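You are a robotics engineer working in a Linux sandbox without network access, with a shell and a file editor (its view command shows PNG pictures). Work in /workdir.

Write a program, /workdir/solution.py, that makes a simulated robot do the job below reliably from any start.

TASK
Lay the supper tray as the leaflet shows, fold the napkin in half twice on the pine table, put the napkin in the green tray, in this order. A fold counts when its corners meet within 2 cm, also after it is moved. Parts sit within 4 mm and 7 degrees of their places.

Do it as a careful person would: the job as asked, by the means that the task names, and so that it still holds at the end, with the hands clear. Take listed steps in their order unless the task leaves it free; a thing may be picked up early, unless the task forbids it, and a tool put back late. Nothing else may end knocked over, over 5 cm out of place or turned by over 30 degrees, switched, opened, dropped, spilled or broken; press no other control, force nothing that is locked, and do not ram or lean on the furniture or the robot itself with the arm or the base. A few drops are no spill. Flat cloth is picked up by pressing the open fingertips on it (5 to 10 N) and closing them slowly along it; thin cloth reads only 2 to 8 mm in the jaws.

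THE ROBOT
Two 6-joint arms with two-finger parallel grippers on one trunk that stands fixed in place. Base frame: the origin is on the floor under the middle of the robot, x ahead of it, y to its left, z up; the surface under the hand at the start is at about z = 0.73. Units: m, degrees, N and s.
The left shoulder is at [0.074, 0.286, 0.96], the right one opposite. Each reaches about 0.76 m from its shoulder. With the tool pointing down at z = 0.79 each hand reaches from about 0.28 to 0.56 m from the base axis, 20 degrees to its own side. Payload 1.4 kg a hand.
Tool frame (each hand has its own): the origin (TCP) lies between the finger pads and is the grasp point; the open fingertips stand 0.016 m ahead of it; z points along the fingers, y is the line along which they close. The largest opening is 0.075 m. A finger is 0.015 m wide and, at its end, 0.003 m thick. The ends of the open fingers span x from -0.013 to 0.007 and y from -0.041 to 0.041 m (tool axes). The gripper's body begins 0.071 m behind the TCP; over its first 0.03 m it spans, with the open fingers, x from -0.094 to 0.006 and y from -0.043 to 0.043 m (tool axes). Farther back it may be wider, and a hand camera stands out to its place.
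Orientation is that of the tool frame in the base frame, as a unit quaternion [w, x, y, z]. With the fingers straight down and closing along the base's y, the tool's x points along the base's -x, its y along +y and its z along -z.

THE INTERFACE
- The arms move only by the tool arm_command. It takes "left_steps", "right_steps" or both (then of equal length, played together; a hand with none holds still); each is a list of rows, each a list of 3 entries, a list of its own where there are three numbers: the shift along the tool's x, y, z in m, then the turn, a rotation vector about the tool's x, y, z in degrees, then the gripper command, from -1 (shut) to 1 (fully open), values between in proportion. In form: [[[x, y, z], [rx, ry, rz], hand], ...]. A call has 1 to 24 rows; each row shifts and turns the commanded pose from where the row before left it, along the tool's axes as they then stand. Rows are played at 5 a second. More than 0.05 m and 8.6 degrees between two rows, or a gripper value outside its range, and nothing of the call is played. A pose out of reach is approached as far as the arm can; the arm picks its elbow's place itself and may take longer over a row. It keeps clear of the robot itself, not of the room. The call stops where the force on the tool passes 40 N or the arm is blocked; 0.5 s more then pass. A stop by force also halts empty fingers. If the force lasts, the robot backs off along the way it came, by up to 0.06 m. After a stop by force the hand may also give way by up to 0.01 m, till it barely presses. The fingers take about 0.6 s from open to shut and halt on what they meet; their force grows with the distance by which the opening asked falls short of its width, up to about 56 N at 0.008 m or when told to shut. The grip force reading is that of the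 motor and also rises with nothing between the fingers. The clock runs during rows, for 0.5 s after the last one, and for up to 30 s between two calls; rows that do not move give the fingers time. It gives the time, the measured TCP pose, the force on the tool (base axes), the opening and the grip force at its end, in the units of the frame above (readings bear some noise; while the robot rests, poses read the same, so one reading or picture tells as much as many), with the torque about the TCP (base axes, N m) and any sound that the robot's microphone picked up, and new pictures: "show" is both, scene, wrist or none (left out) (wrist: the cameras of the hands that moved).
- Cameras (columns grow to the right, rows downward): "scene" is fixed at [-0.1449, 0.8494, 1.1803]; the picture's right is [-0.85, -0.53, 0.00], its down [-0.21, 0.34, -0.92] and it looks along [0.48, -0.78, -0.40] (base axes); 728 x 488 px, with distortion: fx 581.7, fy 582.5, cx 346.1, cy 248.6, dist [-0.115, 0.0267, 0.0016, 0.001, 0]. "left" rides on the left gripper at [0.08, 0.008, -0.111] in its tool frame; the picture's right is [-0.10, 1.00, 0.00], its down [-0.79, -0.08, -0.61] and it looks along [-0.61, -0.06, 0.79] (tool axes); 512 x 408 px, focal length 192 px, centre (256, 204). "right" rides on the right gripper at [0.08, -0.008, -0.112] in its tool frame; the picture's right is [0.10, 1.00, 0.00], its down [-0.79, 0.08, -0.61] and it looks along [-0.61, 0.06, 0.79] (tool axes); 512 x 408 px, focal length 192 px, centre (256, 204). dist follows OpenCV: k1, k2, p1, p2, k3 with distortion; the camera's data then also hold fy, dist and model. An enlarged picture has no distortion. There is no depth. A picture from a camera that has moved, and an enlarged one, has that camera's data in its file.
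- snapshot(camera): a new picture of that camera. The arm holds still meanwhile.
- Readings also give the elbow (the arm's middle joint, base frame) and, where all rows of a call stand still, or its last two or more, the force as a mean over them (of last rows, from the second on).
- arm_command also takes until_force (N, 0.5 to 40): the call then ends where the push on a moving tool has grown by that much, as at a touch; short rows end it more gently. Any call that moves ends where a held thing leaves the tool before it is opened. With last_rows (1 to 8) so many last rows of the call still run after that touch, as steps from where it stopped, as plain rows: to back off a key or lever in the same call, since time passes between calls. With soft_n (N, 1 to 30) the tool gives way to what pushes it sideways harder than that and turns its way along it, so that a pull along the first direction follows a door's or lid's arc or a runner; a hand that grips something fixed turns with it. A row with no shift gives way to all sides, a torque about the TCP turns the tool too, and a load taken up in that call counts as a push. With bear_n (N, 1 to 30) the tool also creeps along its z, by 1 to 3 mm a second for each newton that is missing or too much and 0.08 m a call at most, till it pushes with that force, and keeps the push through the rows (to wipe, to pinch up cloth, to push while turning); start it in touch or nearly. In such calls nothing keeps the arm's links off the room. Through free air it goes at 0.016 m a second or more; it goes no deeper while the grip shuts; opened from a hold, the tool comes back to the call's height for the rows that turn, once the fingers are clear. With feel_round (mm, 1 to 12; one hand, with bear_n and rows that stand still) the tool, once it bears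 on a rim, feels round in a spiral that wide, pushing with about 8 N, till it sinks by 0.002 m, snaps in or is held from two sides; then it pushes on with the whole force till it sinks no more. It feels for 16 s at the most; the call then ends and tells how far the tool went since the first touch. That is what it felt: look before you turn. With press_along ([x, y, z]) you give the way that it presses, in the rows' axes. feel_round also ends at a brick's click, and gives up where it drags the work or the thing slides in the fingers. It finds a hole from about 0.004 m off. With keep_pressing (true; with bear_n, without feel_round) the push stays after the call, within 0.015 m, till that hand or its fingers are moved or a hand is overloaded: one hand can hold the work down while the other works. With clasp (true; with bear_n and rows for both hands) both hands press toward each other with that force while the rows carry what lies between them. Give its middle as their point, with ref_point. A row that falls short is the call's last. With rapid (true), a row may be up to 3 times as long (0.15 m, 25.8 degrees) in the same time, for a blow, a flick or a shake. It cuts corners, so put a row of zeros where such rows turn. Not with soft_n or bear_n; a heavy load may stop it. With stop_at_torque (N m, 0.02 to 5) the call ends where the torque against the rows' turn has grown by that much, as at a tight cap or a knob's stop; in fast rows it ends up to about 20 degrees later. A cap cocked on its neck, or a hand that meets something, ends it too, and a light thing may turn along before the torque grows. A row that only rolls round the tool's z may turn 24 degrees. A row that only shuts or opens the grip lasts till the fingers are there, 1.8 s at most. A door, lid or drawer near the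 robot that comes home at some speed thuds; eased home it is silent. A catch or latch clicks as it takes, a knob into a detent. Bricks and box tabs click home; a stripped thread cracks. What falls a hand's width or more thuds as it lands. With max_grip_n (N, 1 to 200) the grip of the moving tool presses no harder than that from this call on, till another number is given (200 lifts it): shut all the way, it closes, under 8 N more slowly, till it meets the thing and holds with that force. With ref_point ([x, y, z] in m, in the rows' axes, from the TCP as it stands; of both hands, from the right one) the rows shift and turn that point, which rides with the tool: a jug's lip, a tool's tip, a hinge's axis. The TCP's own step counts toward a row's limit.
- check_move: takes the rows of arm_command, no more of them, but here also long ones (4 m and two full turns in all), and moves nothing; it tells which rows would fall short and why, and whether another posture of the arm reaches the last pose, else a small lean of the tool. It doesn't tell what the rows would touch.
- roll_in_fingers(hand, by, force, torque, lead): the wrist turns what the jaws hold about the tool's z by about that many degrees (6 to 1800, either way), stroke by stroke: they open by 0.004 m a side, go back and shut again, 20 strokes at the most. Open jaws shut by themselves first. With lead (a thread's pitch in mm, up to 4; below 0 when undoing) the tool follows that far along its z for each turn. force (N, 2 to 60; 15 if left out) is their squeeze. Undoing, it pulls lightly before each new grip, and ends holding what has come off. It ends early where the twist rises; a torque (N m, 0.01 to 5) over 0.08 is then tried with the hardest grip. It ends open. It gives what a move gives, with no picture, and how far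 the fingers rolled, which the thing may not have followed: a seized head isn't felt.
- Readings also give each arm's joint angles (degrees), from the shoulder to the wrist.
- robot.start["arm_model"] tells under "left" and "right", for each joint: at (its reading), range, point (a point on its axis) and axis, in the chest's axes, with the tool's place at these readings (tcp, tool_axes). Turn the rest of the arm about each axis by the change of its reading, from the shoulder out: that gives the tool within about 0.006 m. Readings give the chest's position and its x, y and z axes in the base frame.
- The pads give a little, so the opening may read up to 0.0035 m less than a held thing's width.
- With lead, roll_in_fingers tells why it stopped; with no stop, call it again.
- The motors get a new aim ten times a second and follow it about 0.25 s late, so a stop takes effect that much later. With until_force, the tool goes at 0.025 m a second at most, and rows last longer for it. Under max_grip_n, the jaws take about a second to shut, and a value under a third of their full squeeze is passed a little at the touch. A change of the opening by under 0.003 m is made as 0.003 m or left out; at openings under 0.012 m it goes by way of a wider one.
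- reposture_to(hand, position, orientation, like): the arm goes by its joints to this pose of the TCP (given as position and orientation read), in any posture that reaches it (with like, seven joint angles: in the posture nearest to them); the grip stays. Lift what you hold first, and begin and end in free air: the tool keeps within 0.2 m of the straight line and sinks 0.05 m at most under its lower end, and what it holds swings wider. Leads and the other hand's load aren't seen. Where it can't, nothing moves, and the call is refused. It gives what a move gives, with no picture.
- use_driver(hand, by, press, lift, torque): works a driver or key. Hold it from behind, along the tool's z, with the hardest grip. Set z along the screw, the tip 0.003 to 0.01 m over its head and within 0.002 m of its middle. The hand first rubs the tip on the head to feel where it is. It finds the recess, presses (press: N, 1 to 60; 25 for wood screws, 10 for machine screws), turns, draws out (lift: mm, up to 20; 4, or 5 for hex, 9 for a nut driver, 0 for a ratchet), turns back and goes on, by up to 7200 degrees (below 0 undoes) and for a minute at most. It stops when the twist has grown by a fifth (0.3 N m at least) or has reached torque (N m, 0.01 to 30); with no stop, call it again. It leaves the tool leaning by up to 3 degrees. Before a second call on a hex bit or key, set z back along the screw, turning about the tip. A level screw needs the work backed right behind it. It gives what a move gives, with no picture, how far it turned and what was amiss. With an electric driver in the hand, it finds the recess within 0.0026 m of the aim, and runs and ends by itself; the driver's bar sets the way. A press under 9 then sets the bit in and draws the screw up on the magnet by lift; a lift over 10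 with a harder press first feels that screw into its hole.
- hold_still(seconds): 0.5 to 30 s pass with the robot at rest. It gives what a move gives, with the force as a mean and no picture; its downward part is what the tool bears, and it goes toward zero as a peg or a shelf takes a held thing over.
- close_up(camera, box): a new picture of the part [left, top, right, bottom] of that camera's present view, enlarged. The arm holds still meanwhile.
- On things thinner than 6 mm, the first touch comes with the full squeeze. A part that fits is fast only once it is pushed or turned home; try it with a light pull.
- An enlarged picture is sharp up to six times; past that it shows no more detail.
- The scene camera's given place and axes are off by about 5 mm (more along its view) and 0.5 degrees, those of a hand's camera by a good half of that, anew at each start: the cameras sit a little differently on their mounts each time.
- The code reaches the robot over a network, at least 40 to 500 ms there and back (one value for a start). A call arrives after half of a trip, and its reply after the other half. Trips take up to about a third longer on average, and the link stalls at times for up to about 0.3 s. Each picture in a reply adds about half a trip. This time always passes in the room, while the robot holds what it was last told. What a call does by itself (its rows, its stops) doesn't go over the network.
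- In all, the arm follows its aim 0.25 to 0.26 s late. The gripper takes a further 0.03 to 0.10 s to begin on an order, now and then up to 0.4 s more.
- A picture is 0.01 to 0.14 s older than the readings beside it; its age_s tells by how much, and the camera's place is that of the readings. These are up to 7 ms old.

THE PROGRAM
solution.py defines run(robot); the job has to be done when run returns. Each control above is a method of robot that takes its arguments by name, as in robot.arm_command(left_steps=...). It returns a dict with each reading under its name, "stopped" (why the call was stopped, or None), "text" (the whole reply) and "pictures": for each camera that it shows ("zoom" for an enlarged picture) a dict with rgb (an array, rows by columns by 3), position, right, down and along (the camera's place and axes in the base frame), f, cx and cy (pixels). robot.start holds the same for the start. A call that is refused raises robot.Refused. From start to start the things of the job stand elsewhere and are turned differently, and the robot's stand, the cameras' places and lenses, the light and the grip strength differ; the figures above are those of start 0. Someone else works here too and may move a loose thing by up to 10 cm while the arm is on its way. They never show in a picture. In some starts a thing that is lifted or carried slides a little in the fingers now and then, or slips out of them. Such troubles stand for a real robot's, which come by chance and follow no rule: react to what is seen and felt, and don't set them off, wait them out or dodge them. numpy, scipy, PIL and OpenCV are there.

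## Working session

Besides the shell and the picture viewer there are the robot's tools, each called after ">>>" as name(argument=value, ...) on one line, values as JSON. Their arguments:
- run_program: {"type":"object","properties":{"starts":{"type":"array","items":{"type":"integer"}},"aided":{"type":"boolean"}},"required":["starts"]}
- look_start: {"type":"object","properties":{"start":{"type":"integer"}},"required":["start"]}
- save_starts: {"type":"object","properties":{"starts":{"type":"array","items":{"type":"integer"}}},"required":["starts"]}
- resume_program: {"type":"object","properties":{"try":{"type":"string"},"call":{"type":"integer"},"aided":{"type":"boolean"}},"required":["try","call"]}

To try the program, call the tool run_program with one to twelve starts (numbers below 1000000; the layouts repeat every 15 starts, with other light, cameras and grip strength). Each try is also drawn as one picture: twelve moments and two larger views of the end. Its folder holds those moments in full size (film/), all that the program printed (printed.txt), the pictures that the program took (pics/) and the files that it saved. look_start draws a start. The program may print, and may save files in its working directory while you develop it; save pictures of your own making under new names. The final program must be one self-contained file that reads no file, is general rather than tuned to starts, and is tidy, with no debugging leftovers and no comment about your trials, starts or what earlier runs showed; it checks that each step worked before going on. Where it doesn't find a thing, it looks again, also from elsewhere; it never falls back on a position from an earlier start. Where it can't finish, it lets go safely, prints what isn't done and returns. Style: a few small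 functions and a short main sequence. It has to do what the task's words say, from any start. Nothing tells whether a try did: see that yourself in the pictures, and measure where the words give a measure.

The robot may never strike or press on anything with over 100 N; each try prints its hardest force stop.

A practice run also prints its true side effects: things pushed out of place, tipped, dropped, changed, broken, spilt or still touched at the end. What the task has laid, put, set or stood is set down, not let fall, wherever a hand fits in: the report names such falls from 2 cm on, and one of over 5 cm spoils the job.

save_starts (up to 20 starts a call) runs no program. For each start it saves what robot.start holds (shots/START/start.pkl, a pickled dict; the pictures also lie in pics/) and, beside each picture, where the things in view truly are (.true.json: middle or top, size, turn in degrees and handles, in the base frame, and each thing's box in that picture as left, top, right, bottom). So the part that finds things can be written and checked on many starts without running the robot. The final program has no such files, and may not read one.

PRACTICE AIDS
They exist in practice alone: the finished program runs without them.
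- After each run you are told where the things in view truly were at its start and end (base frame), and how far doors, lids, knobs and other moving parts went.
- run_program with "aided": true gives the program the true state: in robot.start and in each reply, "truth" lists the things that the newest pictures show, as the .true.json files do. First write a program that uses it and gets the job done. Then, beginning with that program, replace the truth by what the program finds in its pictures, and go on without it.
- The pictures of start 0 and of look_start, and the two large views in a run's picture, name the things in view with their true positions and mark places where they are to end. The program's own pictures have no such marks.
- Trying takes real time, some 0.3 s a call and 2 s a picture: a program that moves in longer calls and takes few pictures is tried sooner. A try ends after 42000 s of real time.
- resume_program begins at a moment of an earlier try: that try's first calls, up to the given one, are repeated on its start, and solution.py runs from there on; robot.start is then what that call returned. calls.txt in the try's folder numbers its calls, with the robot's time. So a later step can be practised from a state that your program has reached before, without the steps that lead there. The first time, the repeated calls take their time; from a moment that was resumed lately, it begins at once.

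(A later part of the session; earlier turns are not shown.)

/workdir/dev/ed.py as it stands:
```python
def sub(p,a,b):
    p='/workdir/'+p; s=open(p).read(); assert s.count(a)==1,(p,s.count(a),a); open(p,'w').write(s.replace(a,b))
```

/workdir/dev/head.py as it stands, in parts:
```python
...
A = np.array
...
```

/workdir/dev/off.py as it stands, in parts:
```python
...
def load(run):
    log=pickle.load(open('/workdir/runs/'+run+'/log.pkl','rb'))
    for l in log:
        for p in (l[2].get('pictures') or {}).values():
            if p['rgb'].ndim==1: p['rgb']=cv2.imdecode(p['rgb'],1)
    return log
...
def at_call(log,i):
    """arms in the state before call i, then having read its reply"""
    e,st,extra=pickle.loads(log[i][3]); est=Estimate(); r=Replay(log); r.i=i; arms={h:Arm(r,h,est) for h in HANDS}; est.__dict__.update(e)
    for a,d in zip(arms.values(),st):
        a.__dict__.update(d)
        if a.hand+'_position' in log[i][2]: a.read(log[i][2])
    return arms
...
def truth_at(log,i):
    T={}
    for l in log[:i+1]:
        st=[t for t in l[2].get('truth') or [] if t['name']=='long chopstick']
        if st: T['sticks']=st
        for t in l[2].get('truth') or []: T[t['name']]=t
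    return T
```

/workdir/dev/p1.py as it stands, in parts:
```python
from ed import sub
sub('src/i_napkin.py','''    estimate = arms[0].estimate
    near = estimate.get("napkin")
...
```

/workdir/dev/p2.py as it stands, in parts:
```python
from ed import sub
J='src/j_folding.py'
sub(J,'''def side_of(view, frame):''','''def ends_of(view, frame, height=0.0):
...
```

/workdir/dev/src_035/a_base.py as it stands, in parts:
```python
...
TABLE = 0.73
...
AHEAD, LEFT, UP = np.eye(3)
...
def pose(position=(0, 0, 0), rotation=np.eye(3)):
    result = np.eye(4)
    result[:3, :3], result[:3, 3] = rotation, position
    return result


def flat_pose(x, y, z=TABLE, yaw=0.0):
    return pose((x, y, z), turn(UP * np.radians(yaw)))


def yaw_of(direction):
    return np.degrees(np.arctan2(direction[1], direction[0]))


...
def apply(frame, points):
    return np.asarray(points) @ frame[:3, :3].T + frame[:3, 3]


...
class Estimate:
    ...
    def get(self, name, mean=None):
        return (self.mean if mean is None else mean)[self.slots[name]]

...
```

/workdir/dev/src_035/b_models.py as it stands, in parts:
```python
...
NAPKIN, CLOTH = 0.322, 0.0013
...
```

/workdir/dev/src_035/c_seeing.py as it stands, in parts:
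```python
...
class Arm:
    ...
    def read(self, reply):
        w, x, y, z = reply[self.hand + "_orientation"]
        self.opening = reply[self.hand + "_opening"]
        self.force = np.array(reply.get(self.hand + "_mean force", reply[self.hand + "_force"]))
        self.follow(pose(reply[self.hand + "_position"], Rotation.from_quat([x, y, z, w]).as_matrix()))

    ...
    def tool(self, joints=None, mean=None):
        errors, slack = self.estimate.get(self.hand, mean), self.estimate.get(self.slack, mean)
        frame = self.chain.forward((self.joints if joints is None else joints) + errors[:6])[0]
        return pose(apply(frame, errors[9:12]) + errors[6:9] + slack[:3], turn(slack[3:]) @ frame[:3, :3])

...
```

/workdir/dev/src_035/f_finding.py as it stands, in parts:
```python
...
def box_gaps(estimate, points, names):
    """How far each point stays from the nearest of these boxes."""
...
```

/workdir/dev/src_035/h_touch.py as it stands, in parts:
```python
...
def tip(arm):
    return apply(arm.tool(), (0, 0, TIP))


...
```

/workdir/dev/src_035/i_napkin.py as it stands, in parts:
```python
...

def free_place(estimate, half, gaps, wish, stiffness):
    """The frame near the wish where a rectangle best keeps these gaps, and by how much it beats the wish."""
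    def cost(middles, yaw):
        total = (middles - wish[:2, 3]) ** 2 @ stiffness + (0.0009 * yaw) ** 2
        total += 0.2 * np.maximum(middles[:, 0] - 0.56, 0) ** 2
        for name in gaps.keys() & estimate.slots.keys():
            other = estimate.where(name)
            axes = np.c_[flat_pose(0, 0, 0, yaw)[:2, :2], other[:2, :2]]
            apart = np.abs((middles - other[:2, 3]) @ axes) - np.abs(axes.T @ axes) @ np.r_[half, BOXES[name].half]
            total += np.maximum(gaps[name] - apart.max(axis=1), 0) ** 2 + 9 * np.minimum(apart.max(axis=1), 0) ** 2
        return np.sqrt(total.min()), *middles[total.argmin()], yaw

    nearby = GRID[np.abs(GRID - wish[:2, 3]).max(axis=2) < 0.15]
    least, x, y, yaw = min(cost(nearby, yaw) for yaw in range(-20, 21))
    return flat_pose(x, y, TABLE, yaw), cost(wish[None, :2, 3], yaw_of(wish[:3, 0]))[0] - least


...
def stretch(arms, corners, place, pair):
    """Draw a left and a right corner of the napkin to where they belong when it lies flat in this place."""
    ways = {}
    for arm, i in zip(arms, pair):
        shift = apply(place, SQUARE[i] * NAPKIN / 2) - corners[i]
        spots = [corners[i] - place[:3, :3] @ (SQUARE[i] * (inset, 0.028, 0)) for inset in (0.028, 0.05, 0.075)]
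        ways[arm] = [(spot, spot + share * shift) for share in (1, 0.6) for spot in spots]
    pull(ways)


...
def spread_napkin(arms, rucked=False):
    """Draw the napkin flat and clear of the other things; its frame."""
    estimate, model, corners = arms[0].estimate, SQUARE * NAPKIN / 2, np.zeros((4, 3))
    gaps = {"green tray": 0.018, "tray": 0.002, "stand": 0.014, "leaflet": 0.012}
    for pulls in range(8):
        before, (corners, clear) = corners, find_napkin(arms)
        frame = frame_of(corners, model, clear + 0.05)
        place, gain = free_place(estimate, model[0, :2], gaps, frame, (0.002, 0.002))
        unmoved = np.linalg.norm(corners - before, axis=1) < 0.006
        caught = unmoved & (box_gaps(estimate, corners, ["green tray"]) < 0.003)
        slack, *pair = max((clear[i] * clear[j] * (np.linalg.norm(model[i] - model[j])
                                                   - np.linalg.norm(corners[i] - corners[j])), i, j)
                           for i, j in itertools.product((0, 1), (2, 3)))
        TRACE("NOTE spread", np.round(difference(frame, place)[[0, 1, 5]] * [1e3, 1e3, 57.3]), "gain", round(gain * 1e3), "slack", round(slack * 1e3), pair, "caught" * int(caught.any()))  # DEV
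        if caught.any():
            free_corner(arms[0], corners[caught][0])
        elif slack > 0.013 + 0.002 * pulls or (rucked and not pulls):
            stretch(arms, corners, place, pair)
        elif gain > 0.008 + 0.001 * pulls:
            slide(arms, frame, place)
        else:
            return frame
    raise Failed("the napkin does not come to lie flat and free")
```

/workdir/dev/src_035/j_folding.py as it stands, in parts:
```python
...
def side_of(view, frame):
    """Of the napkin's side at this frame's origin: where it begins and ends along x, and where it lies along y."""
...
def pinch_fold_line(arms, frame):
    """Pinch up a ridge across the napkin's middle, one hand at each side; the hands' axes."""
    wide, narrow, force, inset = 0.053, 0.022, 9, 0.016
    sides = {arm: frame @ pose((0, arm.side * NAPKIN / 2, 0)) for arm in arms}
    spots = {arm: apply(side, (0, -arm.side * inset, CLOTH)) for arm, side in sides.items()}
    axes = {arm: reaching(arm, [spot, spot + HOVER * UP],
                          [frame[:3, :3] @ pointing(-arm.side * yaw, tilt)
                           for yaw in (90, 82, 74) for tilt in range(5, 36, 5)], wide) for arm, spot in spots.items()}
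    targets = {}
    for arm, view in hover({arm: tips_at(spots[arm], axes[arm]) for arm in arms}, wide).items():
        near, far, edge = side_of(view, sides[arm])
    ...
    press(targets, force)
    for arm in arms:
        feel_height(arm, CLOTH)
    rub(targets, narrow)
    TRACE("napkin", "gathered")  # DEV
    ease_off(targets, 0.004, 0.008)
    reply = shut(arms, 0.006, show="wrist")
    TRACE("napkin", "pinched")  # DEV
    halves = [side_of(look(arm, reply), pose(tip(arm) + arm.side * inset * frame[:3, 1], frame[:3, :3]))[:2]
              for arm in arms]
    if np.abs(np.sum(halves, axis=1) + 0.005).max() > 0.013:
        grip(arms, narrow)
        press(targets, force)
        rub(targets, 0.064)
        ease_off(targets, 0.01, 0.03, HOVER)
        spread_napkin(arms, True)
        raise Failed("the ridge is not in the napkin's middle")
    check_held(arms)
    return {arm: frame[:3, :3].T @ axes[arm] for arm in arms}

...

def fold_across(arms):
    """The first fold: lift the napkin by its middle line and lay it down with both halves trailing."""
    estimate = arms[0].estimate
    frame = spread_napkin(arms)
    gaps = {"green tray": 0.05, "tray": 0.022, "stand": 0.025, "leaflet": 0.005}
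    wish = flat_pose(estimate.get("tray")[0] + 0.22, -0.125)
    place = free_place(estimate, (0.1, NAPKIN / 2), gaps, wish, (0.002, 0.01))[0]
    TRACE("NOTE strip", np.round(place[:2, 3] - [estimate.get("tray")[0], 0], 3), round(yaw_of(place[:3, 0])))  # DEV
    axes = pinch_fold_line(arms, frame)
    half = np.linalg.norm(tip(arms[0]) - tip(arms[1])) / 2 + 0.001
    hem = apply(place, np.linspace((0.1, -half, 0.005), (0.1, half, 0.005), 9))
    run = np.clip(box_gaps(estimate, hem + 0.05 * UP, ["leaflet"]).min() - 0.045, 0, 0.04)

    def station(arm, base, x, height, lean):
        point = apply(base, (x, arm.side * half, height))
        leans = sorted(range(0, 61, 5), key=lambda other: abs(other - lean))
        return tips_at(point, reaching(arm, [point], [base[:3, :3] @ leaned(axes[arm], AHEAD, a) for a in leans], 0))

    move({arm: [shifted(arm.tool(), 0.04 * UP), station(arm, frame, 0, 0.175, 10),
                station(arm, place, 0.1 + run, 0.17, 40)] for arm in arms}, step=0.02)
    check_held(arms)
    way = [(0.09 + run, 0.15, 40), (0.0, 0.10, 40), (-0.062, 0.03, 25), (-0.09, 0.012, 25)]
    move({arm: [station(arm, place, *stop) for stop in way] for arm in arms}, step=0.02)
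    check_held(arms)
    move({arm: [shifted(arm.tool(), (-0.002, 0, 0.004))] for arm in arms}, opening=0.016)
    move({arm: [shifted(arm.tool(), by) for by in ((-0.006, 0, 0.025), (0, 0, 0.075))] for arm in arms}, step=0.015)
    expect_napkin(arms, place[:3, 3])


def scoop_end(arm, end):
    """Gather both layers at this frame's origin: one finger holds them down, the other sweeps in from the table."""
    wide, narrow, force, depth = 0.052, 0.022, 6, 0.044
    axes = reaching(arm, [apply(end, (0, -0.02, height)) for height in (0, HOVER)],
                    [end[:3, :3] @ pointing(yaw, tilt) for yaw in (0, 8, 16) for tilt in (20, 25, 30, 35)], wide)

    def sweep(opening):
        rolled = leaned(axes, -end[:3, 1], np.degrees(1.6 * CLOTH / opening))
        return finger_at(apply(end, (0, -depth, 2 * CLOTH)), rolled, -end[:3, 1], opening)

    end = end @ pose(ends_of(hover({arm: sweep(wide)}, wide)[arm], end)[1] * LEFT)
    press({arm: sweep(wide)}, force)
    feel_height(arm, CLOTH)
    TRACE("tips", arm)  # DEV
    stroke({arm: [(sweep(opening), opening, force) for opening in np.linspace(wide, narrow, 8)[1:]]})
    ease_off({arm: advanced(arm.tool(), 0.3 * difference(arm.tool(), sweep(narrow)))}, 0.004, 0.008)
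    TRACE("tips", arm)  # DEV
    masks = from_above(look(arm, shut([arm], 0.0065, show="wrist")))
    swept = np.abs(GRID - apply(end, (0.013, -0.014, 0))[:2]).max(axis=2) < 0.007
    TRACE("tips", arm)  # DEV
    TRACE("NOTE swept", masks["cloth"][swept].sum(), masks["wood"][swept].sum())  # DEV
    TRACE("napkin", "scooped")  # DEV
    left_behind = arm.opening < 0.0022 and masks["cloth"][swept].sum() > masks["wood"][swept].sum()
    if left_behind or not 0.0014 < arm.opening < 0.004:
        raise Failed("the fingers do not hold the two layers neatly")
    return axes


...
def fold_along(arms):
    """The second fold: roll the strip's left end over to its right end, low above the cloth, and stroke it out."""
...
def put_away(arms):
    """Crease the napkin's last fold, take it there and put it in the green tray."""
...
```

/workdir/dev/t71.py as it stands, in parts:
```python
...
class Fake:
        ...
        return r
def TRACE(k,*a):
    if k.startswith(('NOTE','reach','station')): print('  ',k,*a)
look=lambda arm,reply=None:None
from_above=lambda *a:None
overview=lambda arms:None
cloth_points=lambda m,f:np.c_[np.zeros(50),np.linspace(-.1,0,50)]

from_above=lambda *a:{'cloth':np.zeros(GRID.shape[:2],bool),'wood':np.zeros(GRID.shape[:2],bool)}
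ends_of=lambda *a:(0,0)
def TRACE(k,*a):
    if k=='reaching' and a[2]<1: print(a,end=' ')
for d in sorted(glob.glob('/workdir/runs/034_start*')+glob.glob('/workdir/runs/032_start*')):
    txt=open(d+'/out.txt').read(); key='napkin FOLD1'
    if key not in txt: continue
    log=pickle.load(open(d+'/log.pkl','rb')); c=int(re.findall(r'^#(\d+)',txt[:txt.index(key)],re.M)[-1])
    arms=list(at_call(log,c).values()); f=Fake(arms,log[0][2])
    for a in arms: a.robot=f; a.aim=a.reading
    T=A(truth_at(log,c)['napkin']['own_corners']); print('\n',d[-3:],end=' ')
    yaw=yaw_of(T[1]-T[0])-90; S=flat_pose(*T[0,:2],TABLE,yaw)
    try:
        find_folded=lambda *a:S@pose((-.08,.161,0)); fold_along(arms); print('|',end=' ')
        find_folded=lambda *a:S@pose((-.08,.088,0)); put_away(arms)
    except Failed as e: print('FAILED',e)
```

View /workdir/dev/m1.jpg

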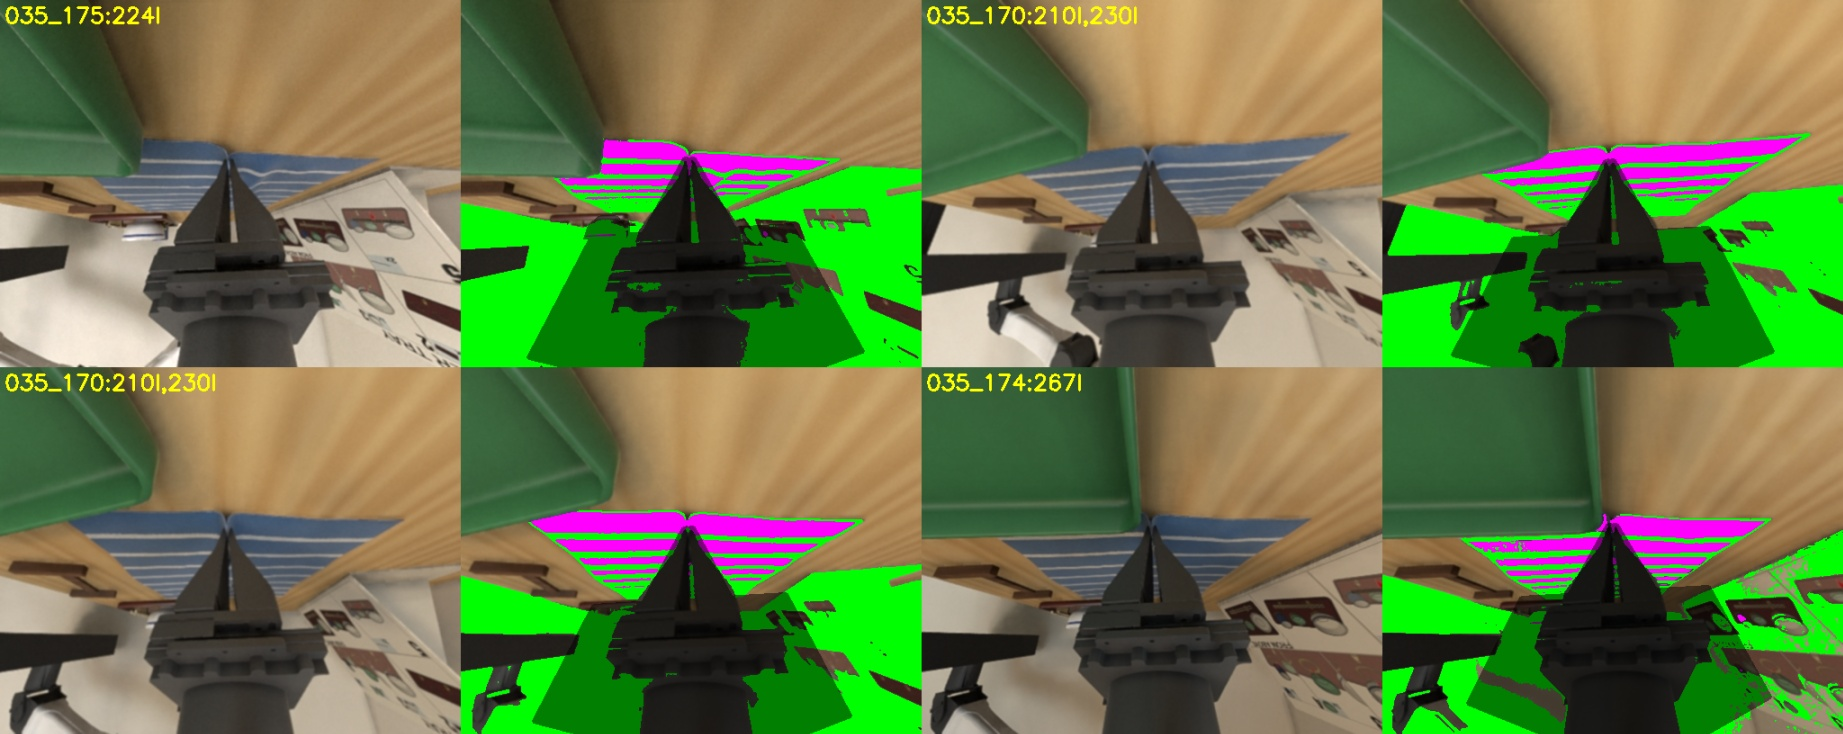

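```bash
cd /workdir/dev; cat > p3.py <<'EOF'
from ed import sub
I,J='src/i_napkin.py','src/j_folding.py'
sub(I,'''def free_place(estimate, half, gaps, wish, stiffness):
    """The frame near the wish where a rectangle best keeps these gaps, and by how much it beats the wish."""
    def cost(middles, yaw):
        total = (middles - wish[:2, 3]) ** 2 @ stiffness + (0.0009 * yaw) ** 2
        total += 0.2 * np.maximum(middles[:, 0] - 0.56, 0) ** 2
''','''def free_place(estimate, half, gaps, wish, strain):
    """The frame near the wish where a rectangle keeps these gaps with least strain; how much it beats the wish."""
    def cost(middles, yaw):
        total = 0.002 * np.sum((middles - wish[:2, 3]) ** 2, axis=1) + strain(middles, yaw)
''')
sub(I,"for yaw in range(-20, 21))","for yaw in range(-20, 26))")
sub(I,'''    """Draw the napkin flat and clear of the other things; its frame."""
''','''    """Draw the napkin flat and clear of the other things; its frame."""
    def strain(middles, yaw):
        return (0.0009 * yaw) ** 2 + 0.2 * np.maximum(middles[:, 0] - 0.56, 0) ** 2

''')
sub(I,"frame, (0.002, 0.002))","frame, strain)")
sub(I,"(0.028, 0.05, 0.075)]","(0.028, 0.05, 0.075, 0.11)]")
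sub(I,"gain > 0.008 + 0.001 * pulls","gain > 0.01 + 0.001 * pulls")
sub(J,'''    halves = [side_of(look(arm, reply), pose(tip(arm) + arm.side * inset * frame[:3, 1], frame[:3, :3]))[:2]
              for arm in arms]
    if np.abs(np.sum(halves, axis=1) + 0.005).max() > 0.013:
''','''    beyond = [side_of(look(arm, reply), pose(tip(arm) + arm.side * inset * frame[:3, 1], frame[:3, :3]))[1]
              for arm in arms]
    if np.abs(NAPKIN / 2 - ridge - np.array(beyond)).max() > 0.015:
''')
sub(J,"wide, narrow, force, inset = 0.053, 0.022, 9, 0.016","wide, narrow, force, inset, ridge = 0.053, 0.022, 9, 0.016, 0.02")
sub(J,'''def fold_across(arms):''','''def place_for_strip(arm):
    """Where the napkin is to lie after its first fold: beyond the tray, its left end in easy reach of this arm."""
    def strain(middles, yaw):
        left_end = middles + 0.15 * flat_pose(0, 0, 0, yaw)[:2, 1]
        too_far = np.maximum(np.linalg.norm(left_end - arm.chain.points[0, :2], axis=1) - 0.55, 0)
        return (0.0004 * yaw) ** 2 + 0.008 * (middles[:, 1] - wish[1, 3]) ** 2 + too_far ** 2

    gaps = {"green tray": 0.05, "tray": 0.022, "stand": 0.025, "leaflet": 0.005}
    wish = flat_pose(arm.estimate.get("tray")[0] + 0.22, -0.125)
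    return free_place(arm.estimate, (0.1, NAPKIN / 2), gaps, wish, strain)[0]


def fold_across(arms):''')
sub(J,'''    estimate = arms[0].estimate
    frame = spread_napkin(arms)
    gaps = {"green tray": 0.05, "tray": 0.022, "stand": 0.025, "leaflet": 0.005}
    wish = flat_pose(estimate.get("tray")[0] + 0.22, -0.125)
    place = free_place(estimate, (0.1, NAPKIN / 2), gaps, wish, (0.002, 0.01))[0]
''','''    estimate, frame, place = arms[0].estimate, spread_napkin(arms), place_for_strip(arms[1])
''')
sub(J,"for yaw in (0, 8, 16) for tilt in (20, 25, 30, 35)]","for yaw in (0, 8) for tilt in (20, 25, 30, 35)]")
s=open('t71.py').read(); s=s[:s.index('def TRACE(k,*a):\n    if k==\'reaching\' and')]
s+='''
def TRACE(k,*a):
    if k=='reaching' and (a[1] or a[2]<1): print('%s%d/%s'%(a[0][0],a[1],a[2]),end=' ')
    if k=='NOTE strip': print(*a,end=' ')
seen=set()
for d in sorted(glob.glob('/workdir/runs/03[45]_start*'),key=lambda d:(int(d[-3:])%15,-int(d[-3:]))):
    txt=open(d+'/out.txt').read(); key='napkin pinched'; L=int(d[-3:])%15
    if key not in txt or L in seen: continue
    seen.add(L)
    log=pickle.load(open(d+'/log.pkl','rb')); c=int(re.findall(r'^#(\\d+)',txt[:txt.index(key)],re.M)[-1])
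    arms=list(at_call(log,c).values()); f=Fake(arms,log[0][2])
    for a in arms: a.robot=f; a.aim=a.reading
    T=A(truth_at(log,c)['napkin']['own_corners']); print('\\nL%d'%L,end=' ')
    F=flat_pose(*T.mean(0)[:2],TABLE,yaw_of(tip(arms[0])-tip(arms[1]))-90)
    spread_napkin=lambda a:F; pinch_fold_line=lambda a,fr:{m:F[:3,:3].T@m.tool()[:3,:3] for m in a}
    try:
        S=place_for_strip(arms[1])@pose((-.011,0,0)); fold_across(arms); print('|',end=' ')
        find_folded=lambda *a:S; fold_along(arms); print('|',end=' ')
        find_folded=lambda *a:S@pose((0,-.073,0)); put_away(arms)
    except Failed as e: print('FAILED',e,end='')
'''
open('t74.py','w').write(s)
EOF
python3 p3.py; python3 t74.py
```

```text
L0 [ 0.207 -0.15 ] 8 l2/1 l2/1 r2/1 r8/0.93 r8/0.91 r8/0.75 r9/0.57 r9/0.52 | | r1/1 r1/1 r1/1 l1/1 
L1 [ 0.22  -0.126] 0 l2/1 r2/1 r3/1 | | 
L2 [ 0.2  -0.14] 7 l4/1 l2/1 r5/1 | | r1/1 r1/1 r1/1 
L3 [ 0.217 -0.126] 0 l2/1 l2/1 r3/1 | | 
L4 [ 0.196 -0.152] 20 l4/1 r6/1 l2/1 r6/1 r8/0.92 r9/0.62 r9/0.56 | r1/1 | r1/1 r2/1 r2/1 r2/1 r1/1 r1/1 r1/1 l1/1 
L5 [ 0.224 -0.168] 25 l2/1 l4/1 r2/1 r0/-4.09 FAILED the napkin is out of reach
L6 [ 0.202 -0.146] 7 r1/1 | | r1/1 r1/1 r1/1 l1/1 
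L7 [ 0.221 -0.166] 25 l0/-4.09 FAILED the napkin is out of reach
L8 [ 0.22  -0.126] 0 l2/1 r3/1 | | r1/1 r1/1 
L9 [ 0.224 -0.168] 25 l4/1 r8/-0.54 FAILED the napkin is out of reach
L10 [ 0.183 -0.152] 17 r2/1 r6/1 l3/1 r4/1 r8/0.97 r7/0.61 r9/0.59 | r1/1 | r1/1 r3/1 r3/1 r3/1 r1/1 r1/1 r1/1 l2/1 
L11 [ 0.218 -0.126] 0 l4/1 l2/1 r3/1 | | 
L12 [ 0.222 -0.126] 0 l2/1 r5/1 | | 
L13 [ 0.219 -0.126] 0 l2/1 r3/1 | | 
L14 [ 0.196 -0.14 ] 6 r5/1 | | r1/1 r1/1 r1/1 
```

```bash
cd /workdir/dev; python3 - <<'EOF'
from ed import sub
J='src/j_folding.py'
sub(J,'''    """Where the napkin is to lie after its first fold: beyond the tray, its left end in easy reach of this arm."""
    def strain(middles, yaw):
        left_end = middles + 0.15 * flat_pose(0, 0, 0, yaw)[:2, 1]
        too_far = np.maximum(np.linalg.norm(left_end - arm.chain.points[0, :2], axis=1) - 0.55, 0)
        return (0.0004 * yaw) ** 2 + 0.008 * (middles[:, 1] - wish[1, 3]) ** 2 + too_far ** 2
''','''    """Where the napkin is to lie after its first fold: beyond the tray, both its ends in easy reach of this arm."""
    def strain(middles, yaw):
        spots = middles[:, None] + apply(flat_pose(0, 0, 0, yaw), [(0, 0.15, 0), (0.1, -0.145, 0)])[:, :2]
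        too_far = np.maximum(np.linalg.norm(spots - arm.chain.points[0, :2], axis=2) - (0.55, 0.635), 0)
        return (0.0004 * yaw) ** 2 + 0.008 * (middles[:, 1] - wish[1, 3]) ** 2 + np.sum(too_far ** 2, axis=1)
''')
sub(J,'''    run = np.clip(box_gaps(estimate, hem + 0.05 * UP, ["leaflet"]).min() - 0.045, 0, 0.04)
''','''    run = np.clip(min(box_gaps(estimate, hem + 0.05 * UP, ["leaflet"]).min() - 0.045,
                      0.66 - np.linalg.norm((hem[0] - arms[1].chain.points[0])[:2])), 0, 0.04)
    TRACE("NOTE strip", "run", round(run * 1e3))  # DEV
''')
EOF
python3 t74.py; for s in 165 170 172 174 169; do echo -n "$s: "; awk '/napkin pinched/{s=""} /reaching/{s=s" "substr($2,1,1)$3"/"$4} /napkin FOLD1/{print s; exit}' ../runs/035_start$s/out.txt; done
```

```text
L0 [ 0.207 -0.15 ] 8 run 40 l2/1 l2/1 r2/1 r8/0.93 r8/0.91 r8/0.75 r9/0.57 r9/0.52 | | r1/1 r1/1 r1/1 l1/1 
L1 [ 0.22  -0.126] 0 run 40 l2/1 r2/1 r3/1 | | 
L2 [ 0.2  -0.14] 7 run 15 l4/1 l2/1 r5/1 | | r1/1 r1/1 r1/1 
L3 [ 0.217 -0.126] 0 run 40 l2/1 l2/1 r3/1 | | 
L4 [ 0.148 -0.064] 25 run 19 r2/1 r9/0.9 r9/0.86 | | r2/1 r2/1 r2/1 
L5 [ 0.2   -0.272] 0 run 23 l2/1 l0/-4.09 FAILED the napkin is out of reach
L6 [ 0.202 -0.146] 7 run 40 r1/1 | | r1/1 r1/1 r1/1 l1/1 
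L7 [ 0.199 -0.264] 1 run 22 l0/-4.09 FAILED the napkin is out of reach
L8 [ 0.22  -0.126] 0 run 36 l2/1 r3/1 | | r1/1 r1/1 
L9 [ 0.2   -0.264] 1 run 22 l0/-4.09 FAILED the napkin is out of reach
L10 [ 0.167 -0.122] 18 run 20 r2/1 r2/1 l1/1 l7/1 r8/1 r7/0.73 r9/0.71 | | r1/1 r3/1 r3/1 r3/1 r1/1 r1/1 r1/1 
L11 [ 0.218 -0.126] 0 run 40 l4/1 l2/1 r3/1 | | 
L12 [ 0.222 -0.126] 0 run 40 l2/1 r5/1 | | 
L13 [ 0.219 -0.126] 0 run 40 l2/1 r3/1 | | 
L14 [ 0.196 -0.14 ] 6 run 40 r5/1 | | r1/1 r1/1 r1/1 165:  l2/1 l4/1 r0/1 r0/1 l2/1 l0/1 l0/1 l0/1 r0/1 r0/1 r0/1 r0/1
170:  l0/1 l2/1 r0/1 r2/1 l0/1 l0/1 l0/1 l0/1 r0/1 r0/1 r0/1 r5/1
172:  l0/1 l6/1 r2/1 r2/1 l4/1 l0/1 l0/1 l0/1 r0/1 r0/1 r0/1 r5/1
174:  l0/1 l4/1 r0/1 r2/1 l2/1 l0/1 l0/1 l0/1 r0/1 r0/1 r0/1 r5/1
169:  l0/1 l2/1 r0/1 r0/1 l2/1 l0/1 l0/1 l0/1 r0/1 r0/1 r0/1 r5/1
```

```bash
cd /workdir; wc -l src/*
```

```text
  190 src/a_base.py
  143 src/b_models.py
  291 src/c_seeing.py
   98 src/d_moving.py
  107 src/e_survey.py
  184 src/f_finding.py
  158 src/g_laying.py
  104 src/h_touch.py
  151 src/i_napkin.py
  260 src/j_folding.py
   58 src/k_main.py
 1744 total
```

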